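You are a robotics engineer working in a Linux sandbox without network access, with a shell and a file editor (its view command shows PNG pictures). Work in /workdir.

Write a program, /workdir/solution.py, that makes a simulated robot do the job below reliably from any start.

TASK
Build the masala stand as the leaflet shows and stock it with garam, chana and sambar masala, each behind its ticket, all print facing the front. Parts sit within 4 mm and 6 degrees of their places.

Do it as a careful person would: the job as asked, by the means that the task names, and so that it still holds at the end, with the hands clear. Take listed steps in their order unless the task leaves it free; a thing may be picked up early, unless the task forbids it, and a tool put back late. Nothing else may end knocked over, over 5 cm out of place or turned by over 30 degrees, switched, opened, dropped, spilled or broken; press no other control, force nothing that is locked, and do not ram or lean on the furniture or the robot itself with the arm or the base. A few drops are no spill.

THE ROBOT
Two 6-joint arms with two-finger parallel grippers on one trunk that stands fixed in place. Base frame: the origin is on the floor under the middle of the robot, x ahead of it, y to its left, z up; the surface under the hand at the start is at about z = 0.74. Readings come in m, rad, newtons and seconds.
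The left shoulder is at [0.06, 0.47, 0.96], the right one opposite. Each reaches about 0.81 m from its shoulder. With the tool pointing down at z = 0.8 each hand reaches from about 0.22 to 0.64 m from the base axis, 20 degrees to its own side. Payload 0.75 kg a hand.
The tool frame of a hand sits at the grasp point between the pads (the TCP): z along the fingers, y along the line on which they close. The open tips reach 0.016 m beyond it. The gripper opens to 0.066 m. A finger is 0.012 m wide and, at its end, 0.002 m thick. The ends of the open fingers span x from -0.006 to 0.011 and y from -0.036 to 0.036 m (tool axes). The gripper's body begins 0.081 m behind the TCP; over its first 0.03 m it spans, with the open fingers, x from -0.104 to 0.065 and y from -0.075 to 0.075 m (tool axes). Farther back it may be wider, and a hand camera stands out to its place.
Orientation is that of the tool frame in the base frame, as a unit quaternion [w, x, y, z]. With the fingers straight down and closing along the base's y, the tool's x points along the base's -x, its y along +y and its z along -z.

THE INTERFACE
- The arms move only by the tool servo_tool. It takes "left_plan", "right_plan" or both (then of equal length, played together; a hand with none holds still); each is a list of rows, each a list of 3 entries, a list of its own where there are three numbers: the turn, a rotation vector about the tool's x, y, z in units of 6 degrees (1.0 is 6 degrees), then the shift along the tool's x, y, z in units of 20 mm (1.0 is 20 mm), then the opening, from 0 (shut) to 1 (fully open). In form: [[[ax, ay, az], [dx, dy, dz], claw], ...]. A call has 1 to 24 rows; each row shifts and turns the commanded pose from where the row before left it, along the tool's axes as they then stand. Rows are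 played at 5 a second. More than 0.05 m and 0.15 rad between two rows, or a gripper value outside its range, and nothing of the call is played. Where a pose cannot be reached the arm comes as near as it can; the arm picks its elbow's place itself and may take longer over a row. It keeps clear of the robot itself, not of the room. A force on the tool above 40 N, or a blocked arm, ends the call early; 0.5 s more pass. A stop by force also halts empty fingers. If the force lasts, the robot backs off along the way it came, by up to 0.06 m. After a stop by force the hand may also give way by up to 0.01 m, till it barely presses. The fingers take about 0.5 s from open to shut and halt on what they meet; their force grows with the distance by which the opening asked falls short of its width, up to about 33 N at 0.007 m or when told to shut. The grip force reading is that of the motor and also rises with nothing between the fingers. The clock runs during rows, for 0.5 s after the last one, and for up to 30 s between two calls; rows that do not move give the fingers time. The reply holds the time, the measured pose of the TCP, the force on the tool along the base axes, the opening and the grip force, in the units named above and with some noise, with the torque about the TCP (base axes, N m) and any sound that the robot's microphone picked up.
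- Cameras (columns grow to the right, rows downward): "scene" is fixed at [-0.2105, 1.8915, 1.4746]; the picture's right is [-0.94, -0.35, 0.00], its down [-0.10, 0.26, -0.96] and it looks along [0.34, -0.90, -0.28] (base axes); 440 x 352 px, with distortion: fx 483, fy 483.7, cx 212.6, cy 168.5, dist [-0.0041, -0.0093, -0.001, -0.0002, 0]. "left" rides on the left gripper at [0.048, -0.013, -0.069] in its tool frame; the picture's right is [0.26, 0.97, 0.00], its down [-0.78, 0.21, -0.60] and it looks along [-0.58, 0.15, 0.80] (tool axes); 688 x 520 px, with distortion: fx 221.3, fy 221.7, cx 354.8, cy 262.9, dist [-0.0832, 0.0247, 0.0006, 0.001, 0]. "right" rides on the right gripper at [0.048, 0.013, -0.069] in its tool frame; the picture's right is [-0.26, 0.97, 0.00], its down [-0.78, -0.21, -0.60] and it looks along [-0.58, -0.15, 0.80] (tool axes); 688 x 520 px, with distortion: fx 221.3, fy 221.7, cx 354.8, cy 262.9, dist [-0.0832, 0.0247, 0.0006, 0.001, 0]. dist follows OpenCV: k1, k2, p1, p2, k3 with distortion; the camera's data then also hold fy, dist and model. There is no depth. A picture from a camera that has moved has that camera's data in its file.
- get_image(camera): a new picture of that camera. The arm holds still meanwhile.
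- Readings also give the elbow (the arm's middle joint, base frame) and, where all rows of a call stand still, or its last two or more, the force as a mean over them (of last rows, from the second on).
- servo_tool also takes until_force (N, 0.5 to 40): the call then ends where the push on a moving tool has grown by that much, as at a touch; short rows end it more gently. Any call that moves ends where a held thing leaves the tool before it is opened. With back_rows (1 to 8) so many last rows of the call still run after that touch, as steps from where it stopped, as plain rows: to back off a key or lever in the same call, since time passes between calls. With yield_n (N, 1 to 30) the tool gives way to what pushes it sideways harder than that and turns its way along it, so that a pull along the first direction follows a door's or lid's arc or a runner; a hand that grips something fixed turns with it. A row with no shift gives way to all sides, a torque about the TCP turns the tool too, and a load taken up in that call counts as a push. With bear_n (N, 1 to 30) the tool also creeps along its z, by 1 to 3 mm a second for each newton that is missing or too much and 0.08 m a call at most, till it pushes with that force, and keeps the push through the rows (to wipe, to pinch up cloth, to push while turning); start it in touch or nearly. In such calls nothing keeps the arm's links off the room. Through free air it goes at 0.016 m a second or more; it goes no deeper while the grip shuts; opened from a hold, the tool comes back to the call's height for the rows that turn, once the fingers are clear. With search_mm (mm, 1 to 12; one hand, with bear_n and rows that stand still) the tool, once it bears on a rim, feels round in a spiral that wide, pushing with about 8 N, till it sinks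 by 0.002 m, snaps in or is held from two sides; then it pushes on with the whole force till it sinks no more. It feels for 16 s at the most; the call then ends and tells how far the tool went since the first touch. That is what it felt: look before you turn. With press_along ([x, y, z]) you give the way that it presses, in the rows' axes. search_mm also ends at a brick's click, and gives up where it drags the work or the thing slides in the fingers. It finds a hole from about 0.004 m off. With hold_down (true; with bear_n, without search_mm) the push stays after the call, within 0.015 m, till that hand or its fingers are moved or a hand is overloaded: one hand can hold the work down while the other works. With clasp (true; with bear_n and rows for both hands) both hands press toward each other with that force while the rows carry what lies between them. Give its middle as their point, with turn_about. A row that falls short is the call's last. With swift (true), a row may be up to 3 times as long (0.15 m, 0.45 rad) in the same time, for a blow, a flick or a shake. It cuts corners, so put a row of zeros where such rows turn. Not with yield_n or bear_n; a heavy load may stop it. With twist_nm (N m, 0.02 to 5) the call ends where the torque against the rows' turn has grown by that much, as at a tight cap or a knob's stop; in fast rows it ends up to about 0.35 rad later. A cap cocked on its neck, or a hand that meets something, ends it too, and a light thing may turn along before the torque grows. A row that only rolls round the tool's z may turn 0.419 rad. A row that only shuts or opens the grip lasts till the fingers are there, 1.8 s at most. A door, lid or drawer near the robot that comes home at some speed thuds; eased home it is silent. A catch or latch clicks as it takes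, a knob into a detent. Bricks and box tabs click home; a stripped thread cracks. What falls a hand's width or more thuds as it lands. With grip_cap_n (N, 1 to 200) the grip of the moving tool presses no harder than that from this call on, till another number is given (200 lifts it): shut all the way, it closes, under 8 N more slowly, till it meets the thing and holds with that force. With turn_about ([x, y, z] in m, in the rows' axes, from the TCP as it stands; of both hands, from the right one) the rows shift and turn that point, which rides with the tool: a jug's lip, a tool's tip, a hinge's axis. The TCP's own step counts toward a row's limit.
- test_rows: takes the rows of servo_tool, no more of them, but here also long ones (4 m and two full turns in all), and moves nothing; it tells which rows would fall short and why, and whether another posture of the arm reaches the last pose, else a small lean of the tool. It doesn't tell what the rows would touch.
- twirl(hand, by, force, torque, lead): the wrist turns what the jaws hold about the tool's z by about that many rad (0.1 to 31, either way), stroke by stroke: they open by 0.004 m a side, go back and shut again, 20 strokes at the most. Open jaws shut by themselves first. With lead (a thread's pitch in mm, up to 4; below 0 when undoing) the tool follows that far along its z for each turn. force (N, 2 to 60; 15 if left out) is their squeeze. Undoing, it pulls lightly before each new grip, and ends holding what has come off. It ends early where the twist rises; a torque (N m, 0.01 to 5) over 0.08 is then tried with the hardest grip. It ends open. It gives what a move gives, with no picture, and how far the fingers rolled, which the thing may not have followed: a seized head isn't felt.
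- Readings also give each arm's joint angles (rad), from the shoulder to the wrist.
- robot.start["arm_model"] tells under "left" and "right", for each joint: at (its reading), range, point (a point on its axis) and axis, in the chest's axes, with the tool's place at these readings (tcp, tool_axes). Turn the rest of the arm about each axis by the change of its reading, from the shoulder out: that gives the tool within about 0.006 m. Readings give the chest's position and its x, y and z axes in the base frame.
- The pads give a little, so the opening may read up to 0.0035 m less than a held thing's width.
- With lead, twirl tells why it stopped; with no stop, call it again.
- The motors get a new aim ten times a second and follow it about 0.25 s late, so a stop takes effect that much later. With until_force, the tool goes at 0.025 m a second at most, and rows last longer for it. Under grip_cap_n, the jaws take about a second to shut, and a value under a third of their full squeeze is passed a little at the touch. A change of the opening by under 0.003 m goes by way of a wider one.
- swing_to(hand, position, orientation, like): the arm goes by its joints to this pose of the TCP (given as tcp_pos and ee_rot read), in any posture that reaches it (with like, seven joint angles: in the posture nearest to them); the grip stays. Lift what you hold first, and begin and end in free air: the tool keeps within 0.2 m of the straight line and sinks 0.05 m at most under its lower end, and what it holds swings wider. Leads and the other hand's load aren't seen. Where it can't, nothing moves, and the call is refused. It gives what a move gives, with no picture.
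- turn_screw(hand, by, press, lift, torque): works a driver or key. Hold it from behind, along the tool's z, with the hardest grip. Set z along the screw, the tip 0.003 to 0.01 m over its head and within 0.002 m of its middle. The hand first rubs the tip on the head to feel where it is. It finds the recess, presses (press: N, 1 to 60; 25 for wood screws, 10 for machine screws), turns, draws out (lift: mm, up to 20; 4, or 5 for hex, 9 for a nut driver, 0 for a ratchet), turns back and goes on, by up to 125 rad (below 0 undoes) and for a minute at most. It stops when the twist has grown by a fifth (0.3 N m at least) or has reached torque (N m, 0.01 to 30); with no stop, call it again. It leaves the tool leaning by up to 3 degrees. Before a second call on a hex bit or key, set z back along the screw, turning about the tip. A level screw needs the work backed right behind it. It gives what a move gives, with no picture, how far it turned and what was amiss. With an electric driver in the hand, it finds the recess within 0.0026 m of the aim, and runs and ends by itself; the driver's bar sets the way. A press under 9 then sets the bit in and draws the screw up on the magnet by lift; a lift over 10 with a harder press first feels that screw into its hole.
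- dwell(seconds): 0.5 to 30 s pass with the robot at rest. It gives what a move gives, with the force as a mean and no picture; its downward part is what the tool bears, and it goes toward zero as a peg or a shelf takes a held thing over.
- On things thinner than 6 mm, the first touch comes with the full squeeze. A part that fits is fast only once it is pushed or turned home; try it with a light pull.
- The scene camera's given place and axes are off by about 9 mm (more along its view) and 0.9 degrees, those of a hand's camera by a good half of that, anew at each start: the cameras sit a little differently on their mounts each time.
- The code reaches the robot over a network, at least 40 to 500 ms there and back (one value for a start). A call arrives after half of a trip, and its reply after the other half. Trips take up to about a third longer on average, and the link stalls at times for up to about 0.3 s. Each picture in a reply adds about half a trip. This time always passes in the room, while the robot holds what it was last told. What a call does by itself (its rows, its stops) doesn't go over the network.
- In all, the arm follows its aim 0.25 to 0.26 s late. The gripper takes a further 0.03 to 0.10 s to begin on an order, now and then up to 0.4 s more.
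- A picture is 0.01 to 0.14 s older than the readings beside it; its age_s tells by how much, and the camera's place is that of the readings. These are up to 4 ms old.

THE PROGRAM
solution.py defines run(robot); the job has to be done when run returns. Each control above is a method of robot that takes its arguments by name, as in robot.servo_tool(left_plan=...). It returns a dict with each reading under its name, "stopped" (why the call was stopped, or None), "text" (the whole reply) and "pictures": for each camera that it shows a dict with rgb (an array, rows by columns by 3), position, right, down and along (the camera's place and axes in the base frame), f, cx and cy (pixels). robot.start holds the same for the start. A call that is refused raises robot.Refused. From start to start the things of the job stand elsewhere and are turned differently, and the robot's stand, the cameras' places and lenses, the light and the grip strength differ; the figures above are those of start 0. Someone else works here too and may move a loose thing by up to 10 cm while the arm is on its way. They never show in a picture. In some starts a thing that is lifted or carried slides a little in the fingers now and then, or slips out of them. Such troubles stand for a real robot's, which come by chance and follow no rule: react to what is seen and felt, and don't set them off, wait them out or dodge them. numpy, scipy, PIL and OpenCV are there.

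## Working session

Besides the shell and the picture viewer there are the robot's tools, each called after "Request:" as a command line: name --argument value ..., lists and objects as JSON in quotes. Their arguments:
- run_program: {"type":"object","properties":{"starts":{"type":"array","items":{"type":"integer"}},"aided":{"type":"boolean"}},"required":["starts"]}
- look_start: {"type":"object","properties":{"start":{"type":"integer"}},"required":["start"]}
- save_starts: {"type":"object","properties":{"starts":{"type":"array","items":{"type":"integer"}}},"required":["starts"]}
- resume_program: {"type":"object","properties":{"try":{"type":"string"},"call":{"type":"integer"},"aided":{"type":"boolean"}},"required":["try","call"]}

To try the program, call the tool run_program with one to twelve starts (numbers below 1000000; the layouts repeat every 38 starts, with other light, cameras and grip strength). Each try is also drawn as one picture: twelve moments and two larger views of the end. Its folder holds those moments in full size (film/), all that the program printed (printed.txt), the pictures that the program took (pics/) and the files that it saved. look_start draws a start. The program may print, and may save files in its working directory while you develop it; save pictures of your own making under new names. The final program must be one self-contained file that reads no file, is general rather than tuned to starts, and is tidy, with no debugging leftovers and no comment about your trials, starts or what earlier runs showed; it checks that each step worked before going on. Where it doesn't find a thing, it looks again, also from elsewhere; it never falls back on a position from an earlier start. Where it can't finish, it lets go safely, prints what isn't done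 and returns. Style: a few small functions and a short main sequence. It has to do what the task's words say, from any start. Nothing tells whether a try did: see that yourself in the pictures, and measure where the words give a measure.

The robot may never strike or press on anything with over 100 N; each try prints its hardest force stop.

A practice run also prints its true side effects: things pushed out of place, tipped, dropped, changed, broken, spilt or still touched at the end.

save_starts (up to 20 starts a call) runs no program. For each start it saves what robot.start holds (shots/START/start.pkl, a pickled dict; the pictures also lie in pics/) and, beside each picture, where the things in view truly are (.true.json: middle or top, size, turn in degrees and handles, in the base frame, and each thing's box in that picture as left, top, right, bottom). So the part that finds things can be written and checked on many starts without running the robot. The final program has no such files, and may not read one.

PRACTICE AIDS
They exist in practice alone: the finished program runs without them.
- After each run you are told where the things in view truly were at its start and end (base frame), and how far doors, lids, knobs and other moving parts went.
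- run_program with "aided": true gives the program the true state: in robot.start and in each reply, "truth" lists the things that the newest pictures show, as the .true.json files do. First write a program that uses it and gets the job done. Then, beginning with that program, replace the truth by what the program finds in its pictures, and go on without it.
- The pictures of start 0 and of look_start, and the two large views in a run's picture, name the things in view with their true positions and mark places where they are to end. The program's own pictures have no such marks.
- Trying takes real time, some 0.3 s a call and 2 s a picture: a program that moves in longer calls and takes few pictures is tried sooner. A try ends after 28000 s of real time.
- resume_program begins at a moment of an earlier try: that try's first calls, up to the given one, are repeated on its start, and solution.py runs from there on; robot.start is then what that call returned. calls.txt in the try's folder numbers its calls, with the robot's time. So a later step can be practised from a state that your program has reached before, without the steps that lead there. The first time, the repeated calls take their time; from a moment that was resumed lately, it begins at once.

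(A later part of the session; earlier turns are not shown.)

```bash
cd /workdir && cat src/k_act.py
```

```text
# ---------------------------------------------------------------- watching

ADRIFT = spread(2.5, 2.5, 0.5, 0.5)
IN_GRIP = np.r_[0.003, 0.0004, 0.003, np.array([0.2, 3, 0.2]) * DEG]
COARSE = (8, 6, 4, 3, 2, 1.5)


def landmarks_for(room, hands, doubtful=None):
    """The resting things near these hands, without one that is in doubt and what rides on it."""
    return [thing for thing in room.resting() if not thing.rides(doubtful)
            and any(np.linalg.norm((thing.pose - hand.pose @ hand.mount)[:3, 3]) < 0.6 for hand in hands)]


def align(room, views, spreads, landmarks):
    """Fits the cameras and the named things to the pictures, while the landmarks stay put."""
    hits = adjust(views, dict.fromkeys(landmarks, FIXED) | spreads, room.scene(), COARSE, ADRIFT)
    for view in views:
        view.drift, view.slack = view.camera @ inv(view.arm.camera_pose(view.q)), np.zeros(6)
    return hits


def second_guess(room, thing, views, freedom, reach):
    """Keeps the pose of a thing unless a wider search finds one that fits clearly better; returns how well it fits."""
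    others = scan(thing, views, room.scene(), reach, reach / 8, np.arange(-24, 25, 3) * DEG, 5)[:2]
    return best_fit(thing, views, room.scene(), [(thing.pose, FIXED, 0.16 / (1 + len(views)) + 0.03)] + [(pose, freedom, 0) for pose in others])


def squared(shape, local):
    """The pose of a part in the hand, once the pads have brought it into their middle."""
    axis = np.abs(local[1, :3]).argmax()
    normal = local[:3, axis] * np.sign(local[1, axis])
    local = PAD @ from_vector(np.r_[0, 0, 0, Rotation.align_vectors([(0, 1, 0)], [normal])[0].as_rotvec()]) @ inv(PAD) @ local
    return shift(y=-apply(local, shape.middle)[1]) @ local


def observe(room, hands, spreads=None, landmarks=None):
    """Takes a picture with each hand, and fits the hands, their loads and the named things to them."""
    views = [hand.look() for hand in hands]
    loads = [hand.held for hand in hands if hand.held]
    for thing in loads:
        thing.local = squared(thing.shape, thing.local)
    hits = align(room, views, dict.fromkeys(loads, IN_GRIP) | (spreads or {}), landmarks or landmarks_for(room, hands))
    note("observe", views=views, room=room, hits=hits)
    for thing in loads:
        before = thing.local
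        fit = second_guess(room, thing, views, IN_GRIP, 0.016)
        note("slid", before=before, thing=thing, fit=fit)
    return hits


def leeway(thing):
    """What may have shifted about a part that rests somewhere."""
    if not thing.carrier:
        return {thing: ON_TABLE}
    return {thing: IN_RACK} | leeway(thing.carrier)


def check_place(room, hands, thing):
    """Looks whether a resting part, or what it rests in, is still where it was."""
    lowest, before = thing.lowest, thing.pose
    observe(room, hands, leeway(thing))
    fit = second_guess(room, lowest, [hand.view for hand in hands], ON_TABLE, 0.024)
    note(f"place {thing.name} {fit:.2f}", error=to_vector(inv(before) @ thing.pose))
    if fit < 0.42:
        raise Trouble(f"the {lowest.name} is not where it was", lowest)
    if np.linalg.norm(thing.pose[:3, 3] - before[:3, 3]) > 0.008:
        raise Trouble(f"the {lowest.name} has shifted")


def look_over(room, thing, doubtful):
    """Pictures of a thing's place from above; things near it that have been nudged are fitted anew."""
    place = np.r_[apply(thing.pose, thing.shape.middle)[:2], TABLE + 0.03]
    views = [view for hand in room.hands if not hand.held for view in views_of(room, hand, place, 10)]
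    for other, hits in align(room, views, {}, [other for other in room.resting() if not other.rides(doubtful)]).items():
        if not other.carrier and len(hits) > 100 and gap_from(apply(inv(other.pose), place[None]), other.shape, 1) < 0.15:
            second_guess(room, other, views, ON_TABLE, 0.024)
    return views


def find_again(room, thing):
    """Looks for a thing that has been moved or has fallen."""
    views, before = look_over(room, thing, thing), thing.pose
    stood = not thing.carrier and np.allclose(thing.pose[2, 2:], (1, TABLE), atol=0.001)
    found = stood and thing.name in KINDS and relocate(thing, views, room.things) or thing.shape in PINCHES and trace(thing, views, room.resting())
    note(f"relocated {thing.name} {found} on {thing.carrier and thing.carrier.name} tilt {np.arccos(thing.pose[2, 2].clip(-1, 1)) / DEG:.0f}", error=to_vector(inv(before) @ thing.pose), views_all=views)
    if not found:
        raise Trouble(f"the {thing.name} is not to be seen", thing)
    if stood and thing.shape in PRINTS and thing.pose[2, 2] > 0.9:
        read_print(room, thing, views)


def send_witness(room, hand, lowest):
    """Sends the other hand to where its camera sees the held part go down to this pose."""
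    thing, other = hand.held, room.other(hand)
    low = Thing(thing.name, thing.shape, shift(z=0.01) @ lowest)
    later = [Thing("hand", *solid) for solid in hand.solids(hand.solve(low.pose @ thing.grasp), hand.width)]
    scene = [each for each in room.things if each is not thing] + later
    around = Obstacles(room.fixtures + room.things + later + hand.body())
    score, q = vantage(other, low, scene, around, lambda *sight: min(clearness(*sight), 2.5))
    note(f"witness {score:.2f}")
    if q is not other.q:
        room.travel(other, q)


# ---------------------------------------------------------------- handling parts

HAND_ROOM = Shape(brick(170, 170, 1))


def firmest(thing):
    """The hardest that a part may be squeezed, by one hand or by both together."""
    return 26 if thing.shape is BOX else FULL_SQUEEZE


def take(hand, thing, squeeze):
    """Shuts the fingers on a part, which they bring into their middle."""
    hand.grip(0, squeeze)
    local = inv(hand.pose) @ thing.pose
    if abs(hand.width + 0.001 - span(thing.shape, inv(local))) > 0.003:
        raise Trouble(f"the fingers did not close on the {thing.name} (opening {hand.width / MM:.0f} mm)", thing)
    thing.carrier, thing.local, hand.held = hand, squared(thing.shape, local), thing


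def climb(room, hand, tool, load, least):
    """How far above this tool pose the hand gets its load clear of what is around, as far as it can reach up."""
    around = room.obstacles(hand, [load[0]], alone=True)
    rise = least
    while rise < 0.16 and not around.clear([(load[0].shape, shift(z=rise) @ tool @ load[1])], 0.025) \
            and np.isfinite(hand.strain(shift(z=rise + 0.01) @ tool, 0.5)):
        rise += 0.01
    return rise


def reach_for(room, hand, thing, grasp, opening):
    """Brings the open fingers around a resting part."""
    hand.grip(opening)
    room.travel(hand, hand.solve(thing.pose @ grasp @ BACK_OFF))
    check_place(room, [hand], thing)
    for back in (0.03, 0.022, 0):
        hand.glide(thing.pose @ grasp @ shift(z=-back), 0.008)
    check_place(room, [hand], thing)
    if np.linalg.norm((inv(thing.pose @ grasp) @ hand.pose)[:3, 3]) > 0.002:
        hand.glide(thing.pose @ grasp)
    note("at grasp", error=to_vector(inv(thing.pose @ grasp) @ hand.pose))


def ease_out(hand, rack):
    """Draws a ticket out of its slot, swaying it and leaning it toward the rack's middle so that it does not jam."""
    start = hand.held.pose
    lean = -(inv(start) @ rack.pose)[1, 3] / 0.04 / 0.095
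    poses = [start @ shift(0, 0.0015 * (-1) ** (k // 2), z) @ turn(0, lean * (z + 0.003)) for k, z in enumerate(np.linspace(0, 0.014, 12))]
    hand.follow(hand.solve(inv(hand.drift) @ np.array(poses) @ hand.held.grasp), free=False)


def came_along(room, hand, rack, hung):
    """Whether wood shows in place of the table just where the rack would be if it hung on the held part."""
    observe(room, [hand], landmarks=landmarks_for(room, [hand], rack))
    view, line = hand.view, np.linspace(-0.9, 0.9, 15)
    eye = view.camera[:3, 3]
    rays = apply(hand.held.pose @ hung, block(line, line, [1]) / MM * rack.shape.high) - eye
    ground = eye + rays * (TABLE - eye[2]) / rays[:, 2:].clip(None, -0.01)
    wood = sample(view.coloured("wood"), view.project(ground))[view.visible(ground, room.scene())]
    note(f"rack {wood.sum() / (len(wood) + 10):.2f} {len(wood)}")
    return wood.sum() > 0.36 * (len(wood) + 10)


def pick(room, hand, thing, station, grasp):
    """Takes up a resting part. If its rack comes along, both are put back."""
    opening, rack = station.access(hand, grasp).opening, thing.carrier
    reach_for(room, hand, thing, grasp, opening)
    if abs(grasp[1, 2]) > 0.5:
        hand.glide(shift(z=-0.011 if thing.shape is TICKET else -0.003) @ thing.pose @ grasp, 0.003, free=False)
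    thing.homes.append(copy.copy(thing))
    take(hand, thing, firmest(thing))
    low, rise = hand.pose, climb(room, hand, hand.pose, (thing, thing.local), station.rise)
    hung = rack and inv(thing.pose) @ rack.pose
    racked = rack and rack.name in RACKED and hung[2, 2] > 0.9
    if racked and thing.shape is TICKET:
        ease_out(hand, rack)
    hand.glide(shift(z=rise) @ low)
    if racked and came_along(room, hand, rack, hung):
        hand.glide(shift(z=0.002) @ low, 0.005, free=False)
        let_go(hand, opening, rack)
        thing.local = thing.homes[-1].local
        raise Trouble(f"the {rack.name} came along", rack)


def swing(room, box, hand, grasp, way):
    """Pinches one end of a box lightly, and slides it round on the table."""
    reach_for(room, hand, box, grasp, FULL_WIDTH)
    hand.grip(0, 10)
    note("hooked", error=to_vector(inv(box.pose @ grasp) @ hand.pose))
    hand.follow(hand.solve(inv(hand.drift) @ box.pose @ way[1:] @ grasp), free=False)
    note("swung", error=to_vector(inv(box.pose @ way[-1] @ grasp) @ hand.pose))
    box.local = box.pose @ way[-1]
    hand.grip(FULL_WIDTH)
    hand.glide(hand.pose @ BACK_OFF)
    find_again(room, box)


def carry(room, hand, station):
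    thing = hand.held
    tool = station.pose @ thing.grasp
    room.travel(hand, hand.solve(shift(z=climb(room, hand, tool, (thing, thing.local), station.rise)) @ tool))


def let_go(hand, opening, carrier):
    thing = hand.held
    thing.put(thing.pose, carrier)
    hand.held = None
    hand.grip(opening)
    hand.glide(hand.pose @ BACK_OFF)


def set_down(room, hand, station):
    """Stands the held part on the table."""
    thing = hand.held
    opening = station.access(hand, thing.grasp, least=0.001).opening
    carry(room, hand, station)
    observe(room, [hand])
    hand.glide(shift(z=0.015) @ station.pose @ thing.grasp)
    hand.glide(shift(z=-0.004) @ station.pose @ thing.grasp, 0.005, free=False)
    note("down", error=to_vector(inv(station.pose) @ thing.pose))
    let_go(hand, opening, None)
    thing.local = planar(*place_of(thing.pose))
    observe(room, [hand], leeway(thing))
    note("set", error=to_vector(inv(station.pose) @ thing.pose))


def hand_over(room, giver, grasp):
    """Passes the held part to the other hand, which takes it in this grasp."""
    thing, taker = giver.held, room.other(giver)
    pose = meeting(room, thing, {giver: thing.grasp, taker: grasp})
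    room.travel(giver, giver.solve(pose @ thing.grasp))
    observe(room, [giver])
    taker.grip(span(thing.shape, grasp) + 0.024)
    room.travel(taker, taker.solve(thing.pose @ grasp @ BACK_OFF))
    for last in (BACK_OFF, np.eye(4), np.eye(4)):
        taker.glide(thing.pose @ grasp @ last)
        observe(room, [taker], landmarks=[thing])
        note("meet", error=to_vector(inv(thing.pose @ grasp @ last) @ taker.pose))
    giver.grip(0, firmest(thing) / 2)
    take(taker, thing, firmest(thing) / 2)
    giver.held = None
    giver.grip(giver.width + 0.025)
    taker.grip(0, firmest(thing))
    giver.glide(giver.pose @ BACK_OFF)


def bring(room, things, stations, loose=()):
    """Gets one of these parts into a hand that can set it on one of its stations, moving loose parts if need be; returns hand and station."""
    for _ in range(12):
        held = [thing for thing in things if thing.carrier in room.hands]
        best = cheapest(plan(room, thing, stations(thing), () if held else loose) for thing in held or things)
        note(f"plan {best.cost:.1f} " + best.thing.name + " " + "".join(hand.name[0] for hand, _ in best.chain) + "".join(" !" + thing.name for thing in best.blockers), chain=best.chain)
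        if not best.chain and not held:
            best = cheapest([best] + [plan_swing(room, thing, loose) for thing in things if thing.shape is BOX and not thing.carrier])
        if best.blockers:
            zones = [(HAND_ROOM, planar(*apply(tool, (0, 0, -back))[:2], 0)) for tool in best.tools for back in (0, 0.12, 0.24)]
            persist(room, park, best.blockers[0], zones)
        elif isinstance(best, Swing):
            swing(room, best.thing, best.hand, best.grasp, best.way)
        elif best.source:
            pick(room, best.chain[0][0], best.thing, best.source, best.chain[0][1])
        elif len(best.chain) > 1:
            hand_over(room, best.chain[0][0], best.chain[1][1])
        elif best.chain:
            return best.chain[0][0], best.target
        elif held and loose:
            park(room, held[0])
        else:
            break
    raise Stuck(f"no way is found to bring the {things[0].name}")


def park(room, thing, zones=(), loose=(), place=None):
    """Stands a part aside, off the zones, till it is due on the base at this place."""
    place = place_of(room.base.pose) if place is None else place
    set_down(room, *bring(room, [thing], lambda _: parking(room, thing, list(zones), place), loose))


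def pull(room, hand, wall, grasp, way):
    """Pinches a wall of the base and slides the base along the way, for as long as the grip holds and nothing is in the way."""
    base, opening, lag = room.base, wall[3] * MM + 0.02, np.zeros(3)
    hand.grip(opening)
    room.travel(hand, hand.solve(shift(z=0.05) @ base.pose @ grasp))
    check_place(room, [hand], base)
    hand.glide(shift(z=0.012) @ base.pose @ grasp)
    check_place(room, [hand], base)
    hand.glide(shift(z=-0.004) @ base.pose @ grasp, 0.004, free=False)
    hand.grip(0)
    for last, place in zip([place_of(base.pose), *way], [*way, way[-1]]):
        goal, start, before = planar(*place) @ grasp, hand.pose, base.pose
        places = np.array([place_of(before), place_of(planar(*place) @ inv(planar(*last)) @ before)])
        gaps = [base_gap(places, thing) for thing in room.things if thing is not base and not thing.carrier]
        if any(then < min(0, now - 0.001) for now, then in gaps):
            note("in the way")
            break
        stopped = hand.glide(shift(*lag) @ shift(z=-0.003) @ goal, 0.006, free=False)
        base.local = planar(*place_of(hand.pose @ inv(start) @ before))
        observe(room, [hand], leeway(base))
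        second_guess(room, base, [hand.view], ON_TABLE, 0.024)
        lag = (lag + 0.5 * (goal - base.pose @ grasp)[:3, 3] * (1, 1, 0)).clip(-0.025, 0.025)
        note("pulled", error=to_vector(inv(planar(*place)) @ base.pose))
        if stopped or hand.width < 0.006 or np.linalg.norm((hand.pose - base.pose @ grasp)[:2, 3]) > 0.015:
            break
    hand.glide(hand.pose, free=False)
    hand.grip(opening)
    hand.glide(shift(z=0.05) @ hand.pose)
    find_again(room, base)
```

```bash
cd /workdir && awk '$1>=1030 && $1<=1260' runs/035_start219/printed.txt | cut -c1-150 | head -150
```

```text
1032 o187 l d1/3 r d2/8 base:0.73/123 post*:0.76/152
1032 slid post 0.86 -2.4 0.0 -2.8 | -0.0 0.5 0.1
1032 place base 0.78 -1.3 -0.3 0.0 | 0.0 0.0 -0.4 l:w12.7 F0,-1,2
1032 above -0.8 0.2 162.8 | 0.5 -0.6 0.2 l:w12.7 F0,-1,2
1032 facing 0.0
1037 o188 l d1/2 r d3/9 base:0.79/122 post*:0.82/180
1037 hover -1.1 0.8 55.0 | 0.3 0.3 0.3 l:w12.7 F-1,-0,1
1038 down 0.2 1.7 46.9 | 0.3 -0.1 -0.0 b 0.0 0.0 0.0  l:w12.7 F1,1,2
1039 down -0.1 0.9 39.1 | 0.2 -0.1 -0.2 b 0.0 0.3 0.0  l:w12.7 F1,1,2
1040 down -0.1 0.9 30.3 | 0.2 -0.1 -0.2 b 0.0 0.3 0.1  l:w12.7 F1,-0,2
1041 down -0.2 0.8 20.7 | 0.3 -0.1 -0.1 b 0.0 0.3 0.1  l:w12.7 F0,0,1
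1042 down -0.1 0.9 11.2 | 0.2 -0.1 -0.5 b 0.0 0.3 0.1  l:w12.7 F0,0,1
1043 down 0.2 0.6 2.6 | 0.3 -0.2 -0.5 b 0.0 0.3 0.1  l:w12.7 F1,-0,2
1044 down -0.7 0.5 -1.1 | 0.1 -0.0 -0.5 b 0.0 0.3 0.1  l:w12.7 F1,0,5
1046 o189 l d1/6 r d2/9 base:0.86/134 post*:0.74/141
1046 there 1.3 0.6 -0.9 | 0.1 -0.6 -0.3 l:w12.7 F1,0,5
1050 o190 l d1/4 r d2/8 base:0.84/166
1050 left 0.71 -0.1 -0.4 -0.0 | 0.0 0.0 -0.1 
1050 sits -0.1 -0.4 -0.0 | 0.0 0.0 -0.1 
1050 ==== sign [  0. 105.] t=2783 cpu=187
1050 plan 1.3 sign l (0,54,28,camdn)
1053 o191 l d2/7 
1053 place sign 0.95 -5.9 1.1 0.0 | -0.0 0.0 0.2 
1057 o192 l d2/9 
1057 place sign 0.90 1.2 -0.1 -0.0 | 0.0 -0.0 0.1 
1058 at grasp 1.2 0.4 -0.5 | -0.1 0.1 0.2 
1060 plan 0.2 sign l (-1,54,28,camdn)
1064 witness 2.39
1068 o193 l d2/7 r d3/5 base:0.68/98 samb:0.44/106 sign*:0.55/237
1068 slid sign 0.75 7.1 0.1 -0.2 | -0.1 -1.8 -0.1
1068 place base 0.71 -0.4 0.6 0.0 | 0.0 0.0 0.3 l:w23.6 F1,-1,0
1068 above -8.6 -0.3 27.5 | -0.2 2.5 -0.3 l:w23.6 F1,-1,0
1068 facing 2.0
1072 o194 l d2/8 r d4/8 base:0.70/92 divi:0.39/51 samb:0.41/105 sign*:0.76/241
1072 hover 0.2 1.4 25.1 | 0.0 -0.0 -0.1 l:w23.6 F8,-6,0
1073 down -0.5 0.7 20.1 | 0.3 -0.3 -0.0 b 0.0 0.0 0.0  l:w23.6 F8,-6,2
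1074 down 1.6 -0.1 19.9 | 0.7 -1.3 -0.0 b 0.0 0.0 1.5  l:w23.6 F3,-3,1
1076 o195 l d3/7 r d4/9 base:0.78/86 samb:0.42/109 sign*:0.80/239
1076 stuck -0.0 -0.2 20.1 | 0.7 -0.0 -0.3 l:w23.6 F3,-3,1
1077 down 2.2 -1.0 19.5 | 0.9 -1.1 -0.6 b 0.3 0.0 5.4  l:w23.6 F2,-3,1
1079 o196 l d2/7 r d4/9 base:0.78/82 samb:0.42/109 sign*:0.78/236
1079 stuck 1.6 -1.4 20.0 | 1.0 -0.1 -0.6 l:w23.6 F2,-3,1
1080 down 3.7 -1.5 19.5 | 1.3 -1.8 -0.4 b 0.9 0.0 9.1  l:w23.6 F5,-5,6
1082 o197 l d2/8 r d4/10 base:0.71/78 sign*:0.76/235
1082 stuck 2.5 -1.8 19.8 | 1.3 -0.2 -0.5 l:w23.6 F5,-5,6
1083 sweep 1.0 -0.1 19.2 | 0.5 -1.3 0.0 b 2.2 -0.3 4.5  l:w23.6 F6,-4,2
1085 o198 l d2/6 r d4/8 base:0.74/82 divi:0.45/51 sign*:0.81/231
1085 stuck 0.5 0.1 20.0 | 0.6 -0.1 -0.2 l:w23.6 F6,-4,2
1086 sweep 2.0 -0.9 19.6 | 0.6 -1.6 -0.2 b 2.3 -0.3 6.8  l:w23.6 F-5,4,1
1088 o199 l d2/8 r d4/8 base:0.76/77 sign*:0.79/228
1088 stuck 0.7 -1.4 19.9 | 0.6 -0.0 -0.4 l:w23.6 F-5,4,1
1089 sweep -1.5 -1.3 15.0 | 0.3 -0.9 -0.3 b 2.8 -0.3 9.1  l:w23.6 F6,-3,1
1090 sweep 3.6 1.4 19.3 | 1.0 -2.3 -0.1 b 2.6 -0.4 9.1  l:w23.6 F-4,2,5
1092 o200 l d2/6 r d4/9 base:0.74/82 samb:0.41/106 sign*:0.73/216
1092 stuck 2.4 1.3 20.3 | 1.3 0.2 0.0 l:w23.6 F-4,2,5
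1093 TROUBLE the sign does not go in || 
1093 plan 0.1 sign l (3,59,38,camdn)
1096 witness 2.38
1100 o201 l d2/5 r d2/4 base:0.69/24 sign*:0.73/250
1100 place base 0.75 0.5 -0.1 -0.0 | 0.0 -0.0 -0.0 l:w23.6 F-3,1,-4
1100 above 1.0 -0.4 49.6 | -0.5 -0.5 -0.5 l:w23.6 F-3,1,-4
1100 facing 2.2
1104 o202 l d2/6 r d2/4 base:0.61/26 sign*:0.78/248
1104 hover 0.4 0.7 28.3 | 0.2 -0.2 -0.4 l:w23.6 F3,-1,-1
1105 down 3.1 0.2 20.0 | 0.3 -0.5 0.4 b 0.0 0.0 0.0  l:w23.6 F4,-3,6
1107 o203 l d2/6 r d3/5 base:0.66/27 sign*:0.74/245
1107 stuck 1.9 -0.1 20.4 | 0.3 0.0 0.2 l:w23.6 F4,-3,6
1108 sweep 2.6 -0.3 20.1 | 0.4 -0.3 -0.0 b 0.3 0.0 0.0  l:w23.6 F6,-4,0
1110 o204 l d2/6 r d3/3 base:0.53/25 sign*:0.80/245
1110 stuck 4.6 -0.3 21.3 | 0.5 0.1 -0.2 l:w23.6 F6,-4,0
1111 sweep 2.6 -0.5 21.6 | 0.4 -0.7 0.3 b 0.3 0.0 2.3  l:w23.6 F-6,3,-3
1113 o205 l d2/5 r d2/4 base:0.60/25 sign*:0.76/246
1113 stuck 0.7 -0.9 21.0 | 0.6 -0.2 0.2 l:w23.6 F-6,3,-3
1114 sweep 2.7 -0.4 20.0 | 0.6 -0.9 -0.1 b 0.4 0.0 5.0  l:w23.6 F6,-5,1
1116 o206 l d2/6 r d3/3 base:0.53/25 sign*:0.76/242
1116 stuck 2.8 -0.3 20.7 | 0.7 -0.0 -0.3 l:w23.6 F6,-5,1
1117 sweep 2.8 0.8 20.6 | 0.8 -1.1 0.1 b 0.6 0.0 7.0  l:w23.6 F-5,4,-1
1119 o207 l d2/5 r d3/4 base:0.62/24 sign*:0.73/241
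1119 stuck -0.0 0.2 20.5 | 1.0 0.1 0.1 l:w23.6 F-5,4,-1
1120 TROUBLE the sign does not go in || 
1120 plan 0.1 sign l (5,59,42,camdn)
1123 witness 2.38
1127 o208 l d1/4 r d1/3 base:0.55/24 sign*:0.78/243
1127 place base 0.75 0.1 -0.3 -0.0 | -0.0 -0.0 -0.1 l:w23.6 F-5,2,-4
1127 above 1.2 1.8 53.8 | 0.7 -0.3 0.1 l:w23.6 F-5,2,-4
1127 facing 2.2
1131 o209 l d2/4 r d1/4 base:0.57/23 sign*:0.79/241
1131 hover 1.7 0.4 29.6 | 0.0 -0.2 -0.1 l:w23.6 F1,0,0
1132 down 4.8 -1.7 20.1 | -0.2 -0.1 -0.2 b 0.0 0.0 0.0  l:w23.6 F2,-0,3
1133 down 8.3 -0.7 19.7 | -0.1 -1.2 -0.1 b 0.4 -0.3 0.0  l:w23.6 F3,-2,10
1135 o210 l d1/4 r d2/4 base:0.70/25 sign*:0.74/239
1135 stuck 5.9 -1.4 20.1 | -0.0 0.0 -0.2 l:w23.6 F3,-2,10
1136 sweep 2.1 -2.2 20.2 | 0.0 -0.2 -0.3 b 2.5 -0.3 0.0  l:w23.6 F6,-3,1
1138 o211 l d2/6 r d2/3 base:0.64/23 sign*:0.74/239
1138 stuck 3.4 -2.3 20.7 | 0.1 0.1 -0.3 l:w23.6 F6,-3,1
1139 sweep 3.6 -0.0 20.4 | -0.1 -0.7 -0.2 b 2.5 -1.0 2.5  l:w23.6 F-5,3,-0
1141 o212 l d2/6 r d2/1 base:0.59/24 sign*:0.77/235
1141 stuck 3.3 0.4 21.0 | 0.0 0.2 -0.4 l:w23.6 F-5,3,-0
1142 sweep 4.2 1.0 20.5 | 0.3 -1.1 -0.3 b 2.5 -1.0 4.9  l:w23.6 F4,-2,4
1144 o213 l d1/4 r d3/5 base:0.77/21 sign*:0.75/234
1144 stuck 1.1 0.5 20.5 | 0.6 0.1 -0.4 l:w23.6 F4,-2,4
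1145 sweep 4.3 -0.8 19.9 | 0.5 -1.3 0.2 b 2.5 -1.0 7.1  l:w23.6 F-4,2,4
1147 o214 l d2/4 r d2/3 base:0.70/22 sign*:0.74/234
1147 stuck 4.9 -0.8 20.7 | 0.5 0.1 -0.0 l:w23.6 F-4,2,4
1148 TROUBLE the sign does not go in || 
1148 plan 0.1 sign l (2,59,47,camdn)
1151 witness 2.38
1155 o215 l d1/4 r d1/3 base:0.59/27 sign*:0.75/237
1155 place base 0.72 0.2 -0.3 0.0 | -0.0 -0.0 0.0 l:w23.6 F2,-2,-4
1155 above 1.9 0.9 52.4 | 0.4 -0.4 -0.2 l:w23.6 F2,-2,-4
1155 facing 2.2
1159 o216 l d1/3 r d1/4 base:0.68/23 sign*:0.75/234
1159 hover 1.5 0.2 27.1 | 0.2 -0.4 -0.4 l:w23.6 F0,-1,-1
1160 down 3.9 -1.8 19.7 | -0.2 -0.0 -0.0 b 0.0 0.0 0.0  l:w23.6 F0,-0,3
1161 down 5.8 -0.4 19.7 | 0.1 -1.0 -0.2 b 0.0 -0.4 0.3  l:w23.6 F2,-1,9
1163 o217 l d1/3 r d1/5 base:0.67/22 sign*:0.75/230
1163 stuck 4.6 -0.7 20.2 | 0.5 0.1 -0.1 l:w23.6 F2,-1,9
1164 sweep 4.0 -1.7 19.9 | 0.2 -0.4 0.0 b 0.9 -0.4 0.1  l:w23.6 F5,-3,1
1166 o218 l d1/4 r d1/3 base:0.61/23 sign*:0.73/231
1166 stuck 4.6 -1.2 20.6 | 0.0 0.1 -0.3 l:w23.6 F5,-3,1
1167 sweep 4.2 0.2 20.4 | 0.2 -0.7 0.0 b 0.9 -0.8 2.5  l:w23.6 F-4,3,2
1169 o219 l d2/4 r d2/3 sign*:0.74/227
1169 stuck 4.0 -0.0 20.9 | 0.3 0.1 0.1 l:w23.6 F-4,3,2
1170 sweep 1.6 1.3 18.5 | 0.2 -0.2 0.5 b 1.0 -0.8 4.9  l:w23.6 F4,-2,2
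1172 o220 l d1/5 r d2/5 base:0.61/26 sign*:0.75/227
1172 stuck 0.1 1.0 18.5 | 0.2 0.1 0.3 l:w23.6 F4,-2,2
1173 sweep 6.6 0.5 23.3 | 1.1 -1.3 0.0 b 0.7 -0.6 6.1  l:w23.6 F-3,2,10
1175 o221 l d1/3 r d2/3 base:0.66/27 sign*:0.77/231
1175 stuck 8.1 0.4 24.3 | 1.4 -1.4 -0.2 l:w23.6 F-3,2,10
1176 TROUBLE the sign does not go in || 
1176 plan 0.1 sign l (-0,59,51,camdn)
1179 witness 2.38
1183 o222 l d1/3 r d2/5 base:0.50/21 sign*:0.76/233
1183 place base 0.78 0.1 0.5 -0.0 | 0.0 -0.0 0.1 l:w23.6 F1,-0,-5
1183 above 2.3 0.6 50.6 | 0.1 0.0 -0.1 l:w23.6 F1,-0,-5
1183 facing 2.3
1187 o223 l d1/3 r d2/6 sign*:0.80/231
1187 hover 0.1 -0.3 28.5 | 0.3 -0.2 -0.1 l:w23.6 F-0,-0,-0
1188 down 1.6 0.1 20.3 | 0.1 0.0 -0.0 b 0.0 0.0 0.0  l:w23.6 F1,-0,-0
1189 down 1.2 -0.8 11.3 | 0.1 -0.1 -0.1 b 0.0 0.0 0.0  l:w23.6 F1,-0,-0
1190 down 0.1 -0.7 2.3 | 0.0 -0.0 -0.3 b 0.0 0.0 0.0  l:w23.6 F-0,-1,-0
1191 down 1.2 -0.4 1.5 | 0.2 -0.3 -0.2 b 0.0 0.0 0.0  l:w23.6 F1,0,5
1193 o224 l d2/5 r d3/6 base:0.67/22 sign*:0.76/220
1193 stuck 0.1 -0.2 1.7 | 0.2 -0.4 -0.3 l:w23.6 F1,0,5
1197 o225 l d2/7 r d2/6 
1197 left 0.74 1.2 -0.1 0.0 | -0.0 -0.0 -0.1 
1197 sits 1.2 -0.1 0.0 | -0.0 -0.0 -0.1 
1225 inspect bas:0.84/1529 sig:0.86/977 div:0.86/217 div:0.89/238 div:0.55/185 div:0.88/204 cha:0.87/215 gar:0.83/200 sam:0.79/194 pos:0.78/74 pos:0.8
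1228 DONE
```

```bash
cd /workdir && awk '$1>=1060 && $1<=1180' runs/035_start216/printed.txt | cut -c1-150 | head -90
```

```text
1060 o196 l d5/11 post*:0.81/126
1060 meet 3.0 -0.1 -6.5 | -0.8 -0.2 -0.1 r:w12.8 F0,1,-2
1062 o197 l d5/19 post*:0.80/133
1062 meet 2.3 -0.1 -0.3 | -0.6 0.1 -0.5 r:w12.8 F0,1,-2
1067 plan 0.0 post l (1,163,46,camdn)
1070 witness 0.54
1075 o198 l d1/2 r d2/2 base:0.67/65 tick:0.42/55 post*:0.86/190
1075 place base 0.85 0.4 0.6 -0.0 | 0.0 0.0 0.1 l:w12.8 F-7,0,-3
1075 above -2.8 -2.9 162.1 | -0.3 1.4 -0.6 l:w12.8 F-7,0,-3
1075 facing 0.0
1080 o199 l d2/4 r d2/2 base:0.64/86 post*:0.78/181
1080 hover -0.1 1.5 57.2 | 0.2 -0.1 -0.4 l:w12.8 F-0,0,2
1081 down -1.1 -0.3 49.5 | -0.0 0.0 -0.1 b 0.0 0.0 0.0  l:w12.8 F-0,-0,0
1082 down -2.9 -1.8 46.9 | -0.1 0.7 0.2 b -0.1 0.0 0.1  l:w12.8 F0,2,7
1084 o200 l d2/4 r d2/2 base:0.65/84 post*:0.84/174
1084 stuck -0.4 -1.2 47.6 | 0.1 -0.0 0.1 l:w12.8 F0,2,7
1085 down -0.1 -0.2 37.6 | -0.1 0.2 -0.1 b -1.0 -0.4 2.8  l:w12.8 F0,-1,2
1086 down 0.2 -0.1 26.9 | -0.2 0.1 -0.2 b -1.0 -0.4 2.8  l:w12.8 F0,-0,2
1087 down 0.2 1.0 16.0 | -0.0 0.1 -0.3 b -1.0 -0.4 2.5  l:w12.8 F0,-0,1
1088 down 0.3 0.6 4.4 | 0.1 0.1 -0.3 b -1.0 -0.4 2.0  l:w12.8 F1,0,0
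1089 down -1.9 -0.7 -0.5 | 0.0 0.6 0.2 b -1.0 -0.4 1.2  l:w12.8 F1,2,8
1091 o201 l d1/8 r d2/2 base:0.72/123 post*:0.81/152
1091 stuck 0.9 -0.7 -0.0 | -0.1 -0.3 0.0 l:w12.8 F1,2,8
1095 o202 l d1/6 r d2/2 base:0.76/128
1095 left 0.80 0.5 -0.3 0.0 | 0.0 0.0 0.4 
1095 sits 0.5 -0.3 0.0 | 0.0 0.0 0.4 
1095 ==== post [-115.  105.] t=3457 cpu=206
1095 plan 2.8 post r (0,172,75,camdn)
1099 o203 r d2/4 
1099 place post 0.89 0.9 8.1 -0.0 | 0.1 -0.0 -5.8 
1099 TROUBLE the post rack has shifted || 
1099 plan 2.8 post r (0,172,75,camdn)
1102 o204 r d2/5 
1102 place post 0.89 1.6 8.1 -0.0 | 0.1 0.0 -5.0 
1102 TROUBLE the post rack has shifted || 
1102 plan 2.8 post r (0,172,75,camdn)
1107 o205 r d1/3 base:0.47/25 post:0.30/109
1107 place post 0.91 0.0 -15.4 0.0 | 0.2 0.7 11.1 
1107 TROUBLE the post rack has shifted || 
1107 plan 2.8 post r (0,172,75,camdn)
1111 o206 r d2/6 
1111 place post 0.91 0.3 9.3 -0.1 | 0.1 -0.5 -6.8 
1111 TROUBLE the post rack has shifted || 
1111 plan 2.8 post r (0,172,75,camdn)
1114 o207 r d3/5 
1114 place post 0.91 2.2 6.7 -0.0 | 0.1 -0.2 -4.2 
1118 o208 r d1/2 
1118 place post 0.92 -1.4 -16.5 0.1 | 0.2 -0.1 11.6 
1118 TROUBLE the post rack has shifted || 
1119 plan 2.8 post r (0,172,75,camdn)
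1122 o209 r d1/4 
1122 place post 0.87 1.5 5.9 -0.1 | 0.1 -0.1 -4.9 
1126 o210 r d0/1 
1126 place post 0.88 -0.3 -4.6 0.1 | -0.0 -0.0 2.3 
1127 at grasp 2.1 -0.1 0.6 | -0.1 0.2 0.1 
1131 o211 r d0/1 post*:0.95/86
1131 rack 0.00 0
1131 plan 0.9 post r (0,171,74,camdn)
1134 witness 2.46
1137 o212 l d0/11 r d2/4 base:0.90/191 post*:0.87/172
1137 place base 0.86 -0.7 0.6 -0.0 | -0.0 -0.0 0.0 r:w12.8 F-0,2,1
1137 above -0.6 0.5 90.5 | 0.0 0.6 0.1 r:w12.8 F-0,2,1
1137 facing 0.0
1141 o213 l d1/11 r d1/4 base:0.90/183 post*:0.86/183
1141 hover -0.5 -1.4 60.6 | 0.0 0.6 0.5 r:w12.8 F-1,-2,-2
1142 down 0.1 0.6 49.8 | 0.1 -0.0 0.0 b 0.0 0.0 0.0  r:w12.8 F4,8,-2
1143 down -1.0 -0.7 39.7 | -0.5 0.2 -0.0 b 0.0 0.0 -0.4  r:w12.8 F1,0,1
1144 down -0.0 1.0 29.5 | -0.2 0.1 -0.1 b -0.0 0.0 -0.5  r:w12.8 F-1,-3,2
1145 down -0.5 0.1 22.3 | -0.1 0.2 0.1 b -0.0 0.0 -0.6  r:w12.8 F-3,-8,1
1146 down -1.2 0.1 15.2 | -0.2 0.4 -0.2 b -0.0 0.0 -0.2  r:w12.8 F1,2,1
1147 down -0.3 1.7 1.1 | 0.3 -0.1 -0.2 b -0.1 0.0 0.3  r:w12.8 F-3,-8,2
1149 o214 l d1/13 r d2/13 base:0.89/179 post*:0.87/102
1149 there 1.7 0.9 -0.1 | 0.3 -0.1 0.3 r:w12.8 F-3,-8,2
1153 o215 l d0/12 r d2/4 base:0.90/180
1153 left 0.76 0.6 2.0 -0.0 | -0.0 -0.0 0.6 
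1153 sits 0.6 2.0 -0.0 | -0.0 -0.0 0.6 
1153 ==== sign [  0. 105.] t=3574 cpu=214
1153 plan 0.3 sign l (0,54,0,camdn)
1157 o216 l d2/6 
1157 place sign 0.93 -8.0 -2.3 0.0 | -0.0 -0.0 0.6 
1157 TROUBLE the sign has shifted || 
1157 plan 0.3 sign l (0,54,0,camdn)
1160 o217 l d5/13 
1160 place sign 0.93 -4.1 -0.9 0.0 | 0.0 -0.0 -0.1 
1164 o218 l d2/15 
1164 place sign 0.90 -1.6 1.6 -0.0 | 0.0 -0.0 0.1 
1165 at grasp -1.1 -0.3 -1.6 | -0.2 0.2 0.0 
1167 TROUBLE the sign slipped out of the fingers || 
1168 !! stopped in row 1 (left hand): the held thing left the tool; the commanded pose is now the measured one []
1179 relocated sign True on None tilt 0 4.0 1.5 -36.7 | 0.1 -0.0 0.9 l:w0.1 F-4,-1,-2
```

```bash
cd /workdir && cat src/b_shapes.py && cat src/j_stand.py
```

```text
# ---------------------------------------------------------------- shapes

class Shape:
    """A solid made of convex pieces."""

    def __init__(self, *pieces):
        self.pieces = pieces
        self.corners = np.concatenate(pieces)
        self.low, self.high = self.corners.min(0), self.corners.max(0)
        self.planes = [np.unique(ConvexHull(piece).equations.round(6) + 0.0, axis=0) for piece in pieces]
        most = max(map(len, self.planes))
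        self.faces = np.array([np.resize(planes, (most, 4)) for planes in self.planes], np.float32)

    @property
    def middle(self):
        return (self.low + self.high) / 2

    def edges(self):
        """Points along the outer edges, and the way that the edge runs at each."""
        points, ways = [], []
        for k, (piece, planes) in enumerate(zip(self.pieces, self.planes)):
            on = np.abs(piece @ planes[:, :3].T + planes[:, 3]) < 0.01 * MM
            for i, j in zip(*np.nonzero(np.triu(on.astype(int) @ on.T >= 2, 1))):
                way = piece[j] - piece[i]
                count = int(np.linalg.norm(way) / EDGE_STEP) + 1
                along = piece[i] + np.outer((np.arange(count) + 0.5) / count, way)
                along = along[(np.delete(self.gaps(along), k, axis=1) > 0.1 * MM).all(1)]
                points += list(along)
                ways += [way / np.linalg.norm(way)] * len(along)
        return np.array(points), np.array(ways)

    def gaps(self, points):
        """How far each point lies outside each piece."""
        return (self.faces[..., :3] @ points.T + self.faces[..., 3:]).max(1).T

    def hides(self, eye, points):
        """Which of the points the solid hides from the eye."""
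        if not len(points) or (np.maximum(eye, points.max(0)) < self.low).any() or (np.minimum(eye, points.min(0)) > self.high).any():
            return np.zeros(len(points), bool)
        rays = (points - eye).astype(np.float32)
        outside = (self.faces @ np.append(eye, 1).astype(np.float32))[..., None] + 1e-5
        rate = self.faces[..., :3] @ rays.T + 1e-12
        meet = -outside / rate
        enter = np.where(rate < 0, meet, 0).max(1).clip(0)
        leave = np.where(rate > 0, meet, 1).min(1)
        return (enter < np.minimum(leave, 1 - 0.4 * MM / np.linalg.norm(rays, axis=1))).any(0)


def span(shape, grasp):
    """How wide a part is between the pads."""
    return (shape.high - shape.low)[np.abs(grasp[:3, 1]).argmax()]


def block(xs, ys, zs):
    """The corners of a block, from its extents in mm."""
    return np.array(list(itertools.product(xs, ys, zs)), float) * MM


def brick(width, depth, height, x=0, y=0, z=0):
    return block((x - width / 2, x + width / 2), (y - depth / 2, y + depth / 2), (z, z + height))


def prism(ys, *outline):
    """The corners of a plate, from its outline in x and z, in mm."""
    return np.array([(x, y, z) for x, z in outline for y in ys]) * MM


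def base_pieces():
    """The stepped base: x to the right as seen from its front, y to its back."""
    rims = [(-90, -31, 30), (-31, 27, 55), (27, 97.6, 80)]
    trays = [(-90, -76, 30), (-76, -31, 22), (-31, -18, 55), (-18, 27, 47), (27, 40, 80), (40, 84, 72), (84, 97.6, 80)]
    slots = [(-90, -85, 30), (-85, 87, 12), (87, 97.6, 80)]
    cuts = [-160] + [x + side for x in SLOTS for side in (-3.4, 3.4)] + [160]
    profiles = [rims] + [slots, trays] * 3 + [slots, rims]
    pieces = [block(xs, (y0, y1), (0, top)) for xs, steps in zip(zip(cuts, cuts[1:]), profiles) for y0, y1, top in steps]
    pieces += [block(xs, (97.6, 112.4), (0, 80)) for xs in ((-160, -122.4), (-107.6, 107.6), (122.4, 160))]
    return pieces + [block((-160, 160), (112.4, 122), (0, 80)), block((-160, 160), (-122, -90), (0, 16))]


def rail_pieces():
    cuts = [-156] + [x + side for x in LANES.values() for side in (-30.8, 30.8)] + [156]
    bars = [block((-156, 156), ys, (0, 20)) for ys in ((-12, -2.5), (2.5, 12))]
    return bars + [block(xs, (-2.5, 2.5), (0, top)) for xs, top in zip(zip(cuts, cuts[1:]), itertools.cycle((20, 8)))]


EDGE_STEP = 2.5 * MM
SLOTS = (-138, -46, 46, 138)
LANES = {"garam": -92, "chana": 0, "sambar": 92}
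BASE = Shape(*base_pieces())
DIVIDER = Shape(prism((-3, 3), (-85, 0), (85, 0), (85, 112), (59, 112), (-75, 60), (-85, 50)))
RAIL = Shape(*rail_pieces())
TICKET = Shape(brick(60, 4, 42))
BOX = Shape(brick(80, 38, 110))
POST = Shape(np.r_[brick(14, 14, 180, z=2.5), brick(9, 9, 185)])
SIGN = Shape(brick(306, 24, 70))
DIVIDER_RACK, TICKET_RACK, POST_RACK = Shape(brick(140, 190, 22)), Shape(brick(85, 110, 20)), Shape(brick(55, 100, 40))
TABLE_TOP = Shape(brick(680, 1250, 1, z=-1))
DECK = Shape(brick(400, 1220, 70, x=-20, z=30), *[brick(200, 200, 140, x=60, y=y, z=100) for y in (-470, 470)])
LEAFLET = Shape(prism((-210, 210), (0, 0), (111, 275), (150, 0)))


class Thing:
    """Something in the room, perhaps riding on a carrier. Its origin is the middle of its underside."""

    def __init__(self, name, shape, pose, carrier=None):
        self.name, self.shape, self.carrier, self.local = name, shape, carrier, pose
        self.homes = []

    @property
    def pose(self):
        return self.carrier.pose @ self.local if self.carrier else self.local

    @property
    def pivot(self):
        """The frame in which it would slide and turn: that of the pads if a hand holds it, else a level one."""
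        return self.grasp @ PAD if isinstance(self.carrier, Arm) else inv(self.pose) @ shift(*self.pose[:3, 3])

    def put(self, pose, carrier):
        self.carrier, self.local = carrier, inv(carrier.pose) @ pose if carrier else pose

    @property
    def grasp(self):
        """While it is held: the tool's pose on it."""
        return inv(self.local)

    @property
    def lowest(self):
        return self.carrier.lowest if isinstance(self.carrier, Thing) else self

    def rides(self, other):
        return self is other or isinstance(self.carrier, Thing) and self.carrier.rides(other)

    def group(self, things):
        """Itself and those of the things that ride on it."""
        return [self] + [other for other in things if other.rides(self) and other is not self]


# ---------------------------------------------------------------- the stand, and where it can be built

class Seat:
    """The place of one part on the base (mm), and how it goes in.

    It is brought from rise above, meets the stand at depth, is held back by lead till then and let go at drop."""

    def __init__(self, name, shape, x, y, z, depth, rise, yaw=0, lead=0, drop=0, bearer=None):
        self.name, self.shape, self.bearer, self.part, self.aside = name, shape, bearer, None, 0
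        self.depth, self.rise, self.lead, self.drop = np.array([depth, rise, lead, drop]) * MM
        self.local = planar(x * MM, y * MM, yaw * DEG, z * MM)

    def nearest(self, base, pose):
        return max(self.poses(base), key=lambda own: own[:3, 0] @ pose[:3, 0])

    def goal(self, base, pose):
        """Where a part that is near this pose has to go, given how the part that bears it really sits."""
        if not self.bearer:
            return self.nearest(base, pose)
        return self.bearer.part.pose @ inv(self.bearer.nearest(base, self.bearer.part.pose)) @ self.nearest(base, pose)

    def poses(self, base):
        """The poses that fill this seat equally well."""
        ways = {RAIL: 2, POST: 4}.get(self.shape, 1)
        return [base.pose @ self.local @ turn(2, 2 * np.pi * k / ways) for k in range(ways)]

    def stations(self, room, thing):
        return [Station(room, thing, pose, self.rise, self.drop) for pose in self.poses(room.base)]

    def wrists(self):
        """Where, seen from the base, a wrist may be that holds the part over this seat."""
        x, z, _ = PINCHES[self.shape][0]
        tilt = 20 if self.shape is RAIL else 38
        tools = [turn(2, quarter * np.pi / 2 * (self.shape is POST)) @ pinch(x, z, sign * tilt, 0) for sign in (1, -1) for quarter in (0, 1)]
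        return (shift(z=self.rise) @ self.local @ np.array(tools) @ shift(z=-HAND))[:, :3, 3]


def leaflet_steps():
    """The seats of each step, in the leaflet's order."""
    rail = Seat("rail", RAIL, 0, -106, 16, 14, 35, drop=7)
    posts = [Seat("post", POST, x, 105, 30, 50, 68) for x in (-115, 115)]
    return [[Seat("divider", DIVIDER, x, 2, 12, 68, 85, yaw=90, lead=-3) for x in SLOTS],
            [rail],
            [Seat(name + " ticket", TICKET, x, -106, 24, 12, 30, bearer=rail) for name, x in LANES.items()],
            *[[Seat(name, BOX, x, y, z, depth, depth + 14) for name, x in LANES.items()]
              for y, z, depth in ((-53.5, 22, 65), (4.5, 47, 62), (62, 72, 52))],
            posts,
            [Seat("sign", SIGN, 0, 105, 195, 20, 38)]]


def foresee(room, thing, place):
    """The room as it will be when the last part of this kind is due, with the base at this place; and the stations for that part."""
    seats = [seat for step in room.steps for seat in step]
    *earlier, last = seats[:max(k for k, seat in enumerate(seats) if seat.name == thing.name) + 1]
    earlier += [seat for step in room.steps if last in step for seat in step if seat is not last]
    later = copy.copy(room)
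    later.base = Thing("base", BASE, planar(*place))
    later.things = [other for other in room.things if other.name not in [seat.name for seat in [last, *earlier]] and other is not room.base]
    later.things += [later.base] + [Thing(seat.name, seat.shape, seat.local, later.base) for seat in set(earlier)]
    return later, last.stations(later, thing)


def farthest(room, seat, places):
    """How far the nearer arm must stretch to fill a seat, with the base at each of these places (x, y, yaw)."""
    wrists = seat.wrists()
    flat = (places[:, 0] + 1j * places[:, 1])[:, None] + np.exp(1j * places[:, 2:]) * (wrists[:, 0] + 1j * wrists[:, 1])
    return np.min([np.hypot(np.abs(flat - complex(*hand.shoulder[:2])), wrists[:, 2] + TABLE - hand.shoulder[2]) for hand in room.hands], (0, 2))


def stretch_at(room, places):
    return np.max([farthest(room, seat, np.atleast_2d(places)) for step in room.steps for seat in step if not seat.part], 0)


# Walls of the base that can be pinched: x, y and z of their tops, their thickness (mm), and the way they run.
WALLS = [(x, y, z, width, 0) for x in (-112, -70, -22, 22, 70, 112) for y, z, width in ((-83, 30, 14), (-24.5, 55, 13), (33.5, 80, 13))]
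WALLS += [(x, 103, 80, 38, 0) for x in (-85, -22, 22, 85)]
WALLS += [(x, y, z, 18.6, 90) for x in (-150.7, 150.7) for y, z in ((-58, 30), (2, 55), (62, 80))]
MOVABLE = {"sign": 0.003, "rail": 0.003, **dict.fromkeys(LANES, 0.012)}
EASY_REACH = 0.555


def dragged(place, grip, moves, steps=12):
    """The places that the base passes through as its grip point is drawn along each of the moves."""
    point, yaw = complex(*place[:2]) + np.exp(1j * place[2]) * grip, np.full(len(moves), place[2])
    places = []
    for k in range(1, steps + 1):
        yaw = yaw + (np.conj(np.exp(1j * yaw) * grip) * moves / steps).imag / (0.2 ** 2 + abs(grip) ** 2)
        middle = point + moves * k / steps - np.exp(1j * yaw) * grip
        places.append(np.c_[middle.real, middle.imag, yaw])
    return np.array(places)


def base_gap(places, thing):
    """How near the base comes to a thing on the table, at each of these places."""
    low, high = thing.shape.low, thing.shape.high
    xs, ys = (np.linspace(low[k], high[k], int((high[k] - low[k]) / 0.02) + 2) for k in (0, 1))
    outline = apply(thing.pose, [(x, y, 0) for x in xs for y in ys if x in xs[[0, -1]] or y in ys[[0, -1]]])
    local = np.complex64(outline[:, 0] + 1j * outline[:, 1] - (places[..., :1] + 1j * places[..., 1:2])) * np.exp(-1j * places[..., 2:])
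    return np.maximum(np.abs(local.real) - BASE.high[0], np.abs(local.imag) - BASE.high[1]).min(-1)


def rate_pulls(room, wall):
    """Rates straight pulls at one wall: for each, the stretch that is left plus its drawbacks, and the base's way."""
    here = place_of(room.base.pose)
    moves = np.array([complex(x, y) for x in np.arange(-0.33, 0.01, 0.01) for y in np.arange(-0.1, 0.101, 0.01)])
    slant = np.abs(np.cos(np.angle(moves) - here[2] - wall[4] * DEG))
    ways = dragged(here, complex(*wall[:2]) * MM, moves)
    stretch = stretch_at(room, ways[-1])
    front = ways[-1, :, 0] - np.abs(np.c_[np.cos(ways[-1, :, 2]), np.sin(ways[-1, :, 2])]) @ BASE.high[:2]
    overhang = (room.table.pose[0, 3] + TABLE_TOP.low[0] - front).clip(0)
    costs = np.maximum(stretch, EASY_REACH) + 0.05 * stretch + 0.01 * np.abs(moves) + 0.25 * overhang + 0.002 * slant
    keep = (overhang < 0.025) & (front > 0.235) & (stretch < stretch_at(room, here) - 0.006) & ((slant < 0.7) | (wall[3] > 30))
    ways, costs = ways[:, keep], costs[keep]
    for thing in room.things:
        now = base_gap(here, thing)
        if thing is not room.base and not thing.carrier and now < 0.2:
            gaps = base_gap(ways, thing).min(0)
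            crowding = np.where(gaps < min(0.006, now - 0.002), np.inf, 0.4 * (min(0.025, now) - gaps).clip(0))
            costs += np.minimum(crowding, MOVABLE.get(thing.name, np.inf))
    return costs, ways


def wall_grasps(wall):
    x, y, z, _, yaw = wall
    seat = planar(x * MM, y * MM, yaw * DEG, z * MM)
    return np.array([seat @ pinch(0, abs(tilt) / 14 - 2, tilt, flip) for tilt in (-38, -28, -15, 0, 15, 28, 38) for flip in (0, 1)])


def choose_pull(room):
    """The pull that best brings the base within reach: hand, wall, grasp, the base's way and what is in that way; or None."""
    options = []
    for wall in WALLS:
        costs, ways = rate_pulls(room, wall)
        grasps = wall_grasps(wall)
        for k in np.argsort(costs)[:min(40, np.isfinite(costs).sum())]:
            poses = np.array([shift(z=0.05) @ room.base.pose, room.base.pose, planar(*ways[5, k]), planar(*ways[-1, k])])
            for hand in room.hands:
                strain = hand.strain_along(poses[:, None] @ grasps)
                options += [(costs[k] + 0.002 * strain[j], hand, wall, grasps[j], ways[:, k]) for j in np.flatnonzero(np.isfinite(strain))]
    for _, hand, wall, grasp, way in sorted(options, key=lambda option: option[0])[:300]:
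        loose = [thing for thing in room.loose() if base_gap(way, thing).min() < min(0.008, base_gap(place_of(room.base.pose), thing) - 0.002)]
        stand = room.base.group(room.things)
        around = room.obstacles(hand, stand + loose, alone=True)
        shape = hand_shape(2 * round(wall[3] / 2) + 20)
        if Obstacles(stand).clear([(shape, shift(z=0.004) @ room.base.pose @ grasp)], 0.0001) and \
                around.clear([(shape, pose @ grasp) for pose in [room.base.pose] + [planar(*place) for place in way]], 0.008):
            return hand, wall, grasp, way, loose


def free_spots(room, thing, zones):
    """Spots on the table where a part fits, off the zones and no two alike; and how much room it has at each."""
    low, high = thing.shape.low, thing.shape.high
    spots = np.array([planar(x, y, yaw * DEG) for x in np.arange(0.24, 0.7, 0.02) for y in np.arange(-0.8, 0.8, 0.015) for yaw in range(0, 180, 15)])
    outline = np.array([(x, y, 0, 1) for x in np.linspace(low[0], high[0], int(high[0] / 0.015) + 2) for y in (low[1], high[1])]).T
    points = np.swapaxes(spots @ outline, 1, 2)
    gaps = 0.01 + (TABLE_TOP.high[:2] - np.abs(points @ inv(room.table.pose).T)[..., :2]).min((1, 2))
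    for shape, pose in [(other.shape, other.pose) for other in room.things if other is not thing and not other.carrier] + zones:
        local = (points @ inv(pose).T)[..., :2]
        gaps = np.minimum(gaps, np.maximum(local - shape.high[:2], shape.low[:2] - local).max(2).min(1))
        spots, points, gaps = (values[gaps > 0.015] for values in (spots, points, gaps))
    merits, kept = gaps.clip(0, 0.06) - 0.02 * np.abs(spots[:, 0, 3] - 0.42), []
    while len(kept) < 200 and np.isfinite(merits).any():
        kept.append(best := merits.argmax())
        merits[(np.linalg.norm(spots[:, :2, 3] - spots[best, :2, 3], axis=1) < 0.04) & (np.abs(spots[:, :2, 0] @ spots[best, :2, 0]) > 0.9)] = -np.inf
    return np.r_[spots[kept], spots[kept] @ turn(2, np.pi)], np.tile(gaps[kept].clip(0, 0.06), 2)


def parking(room, thing, zones, place):
    """Stations on the table at which a part can wait until it is due, the base being at this place by then."""
    spots, gaps = free_spots(room, thing, zones + [(BASE, planar(*place) @ shift(y=-0.06))])
    (later, goals), here = foresee(room, thing, place), Station(room, thing, thing.pose)
    grasps = grasps_on(thing.shape)[0][grasps_on(thing.shape)[1] < 0.8]
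    there, onward = [], []
    for hand in room.hands:
        strain = hand.strain(spots[:, None] @ grasps)
        there.append((strain + here.strain(hand, grasps)).min(1))
        onward.append(np.minimum(strain + np.min([goal.strain(hand, grasps) for goal in goals], 0), strain + 5).min(1))
    costs = np.min(there, 0).clip(0, 6) + np.min(onward, 0) - 80 * gaps
    stations = []
    for k in np.argsort(costs)[:40]:
        cost = plan(later, Thing(thing.name, thing.shape, spots[k]), goals).cost
        stations.append(Station(room, thing, spots[k], cost=min(cost, 30) - 80 * gaps[k]))
        if sum(station.cost < 10 for station in stations) == 12:
            break
    if not stations:
        raise Stuck(f"there is no room to stand the {thing.name} aside")
    return stations
```

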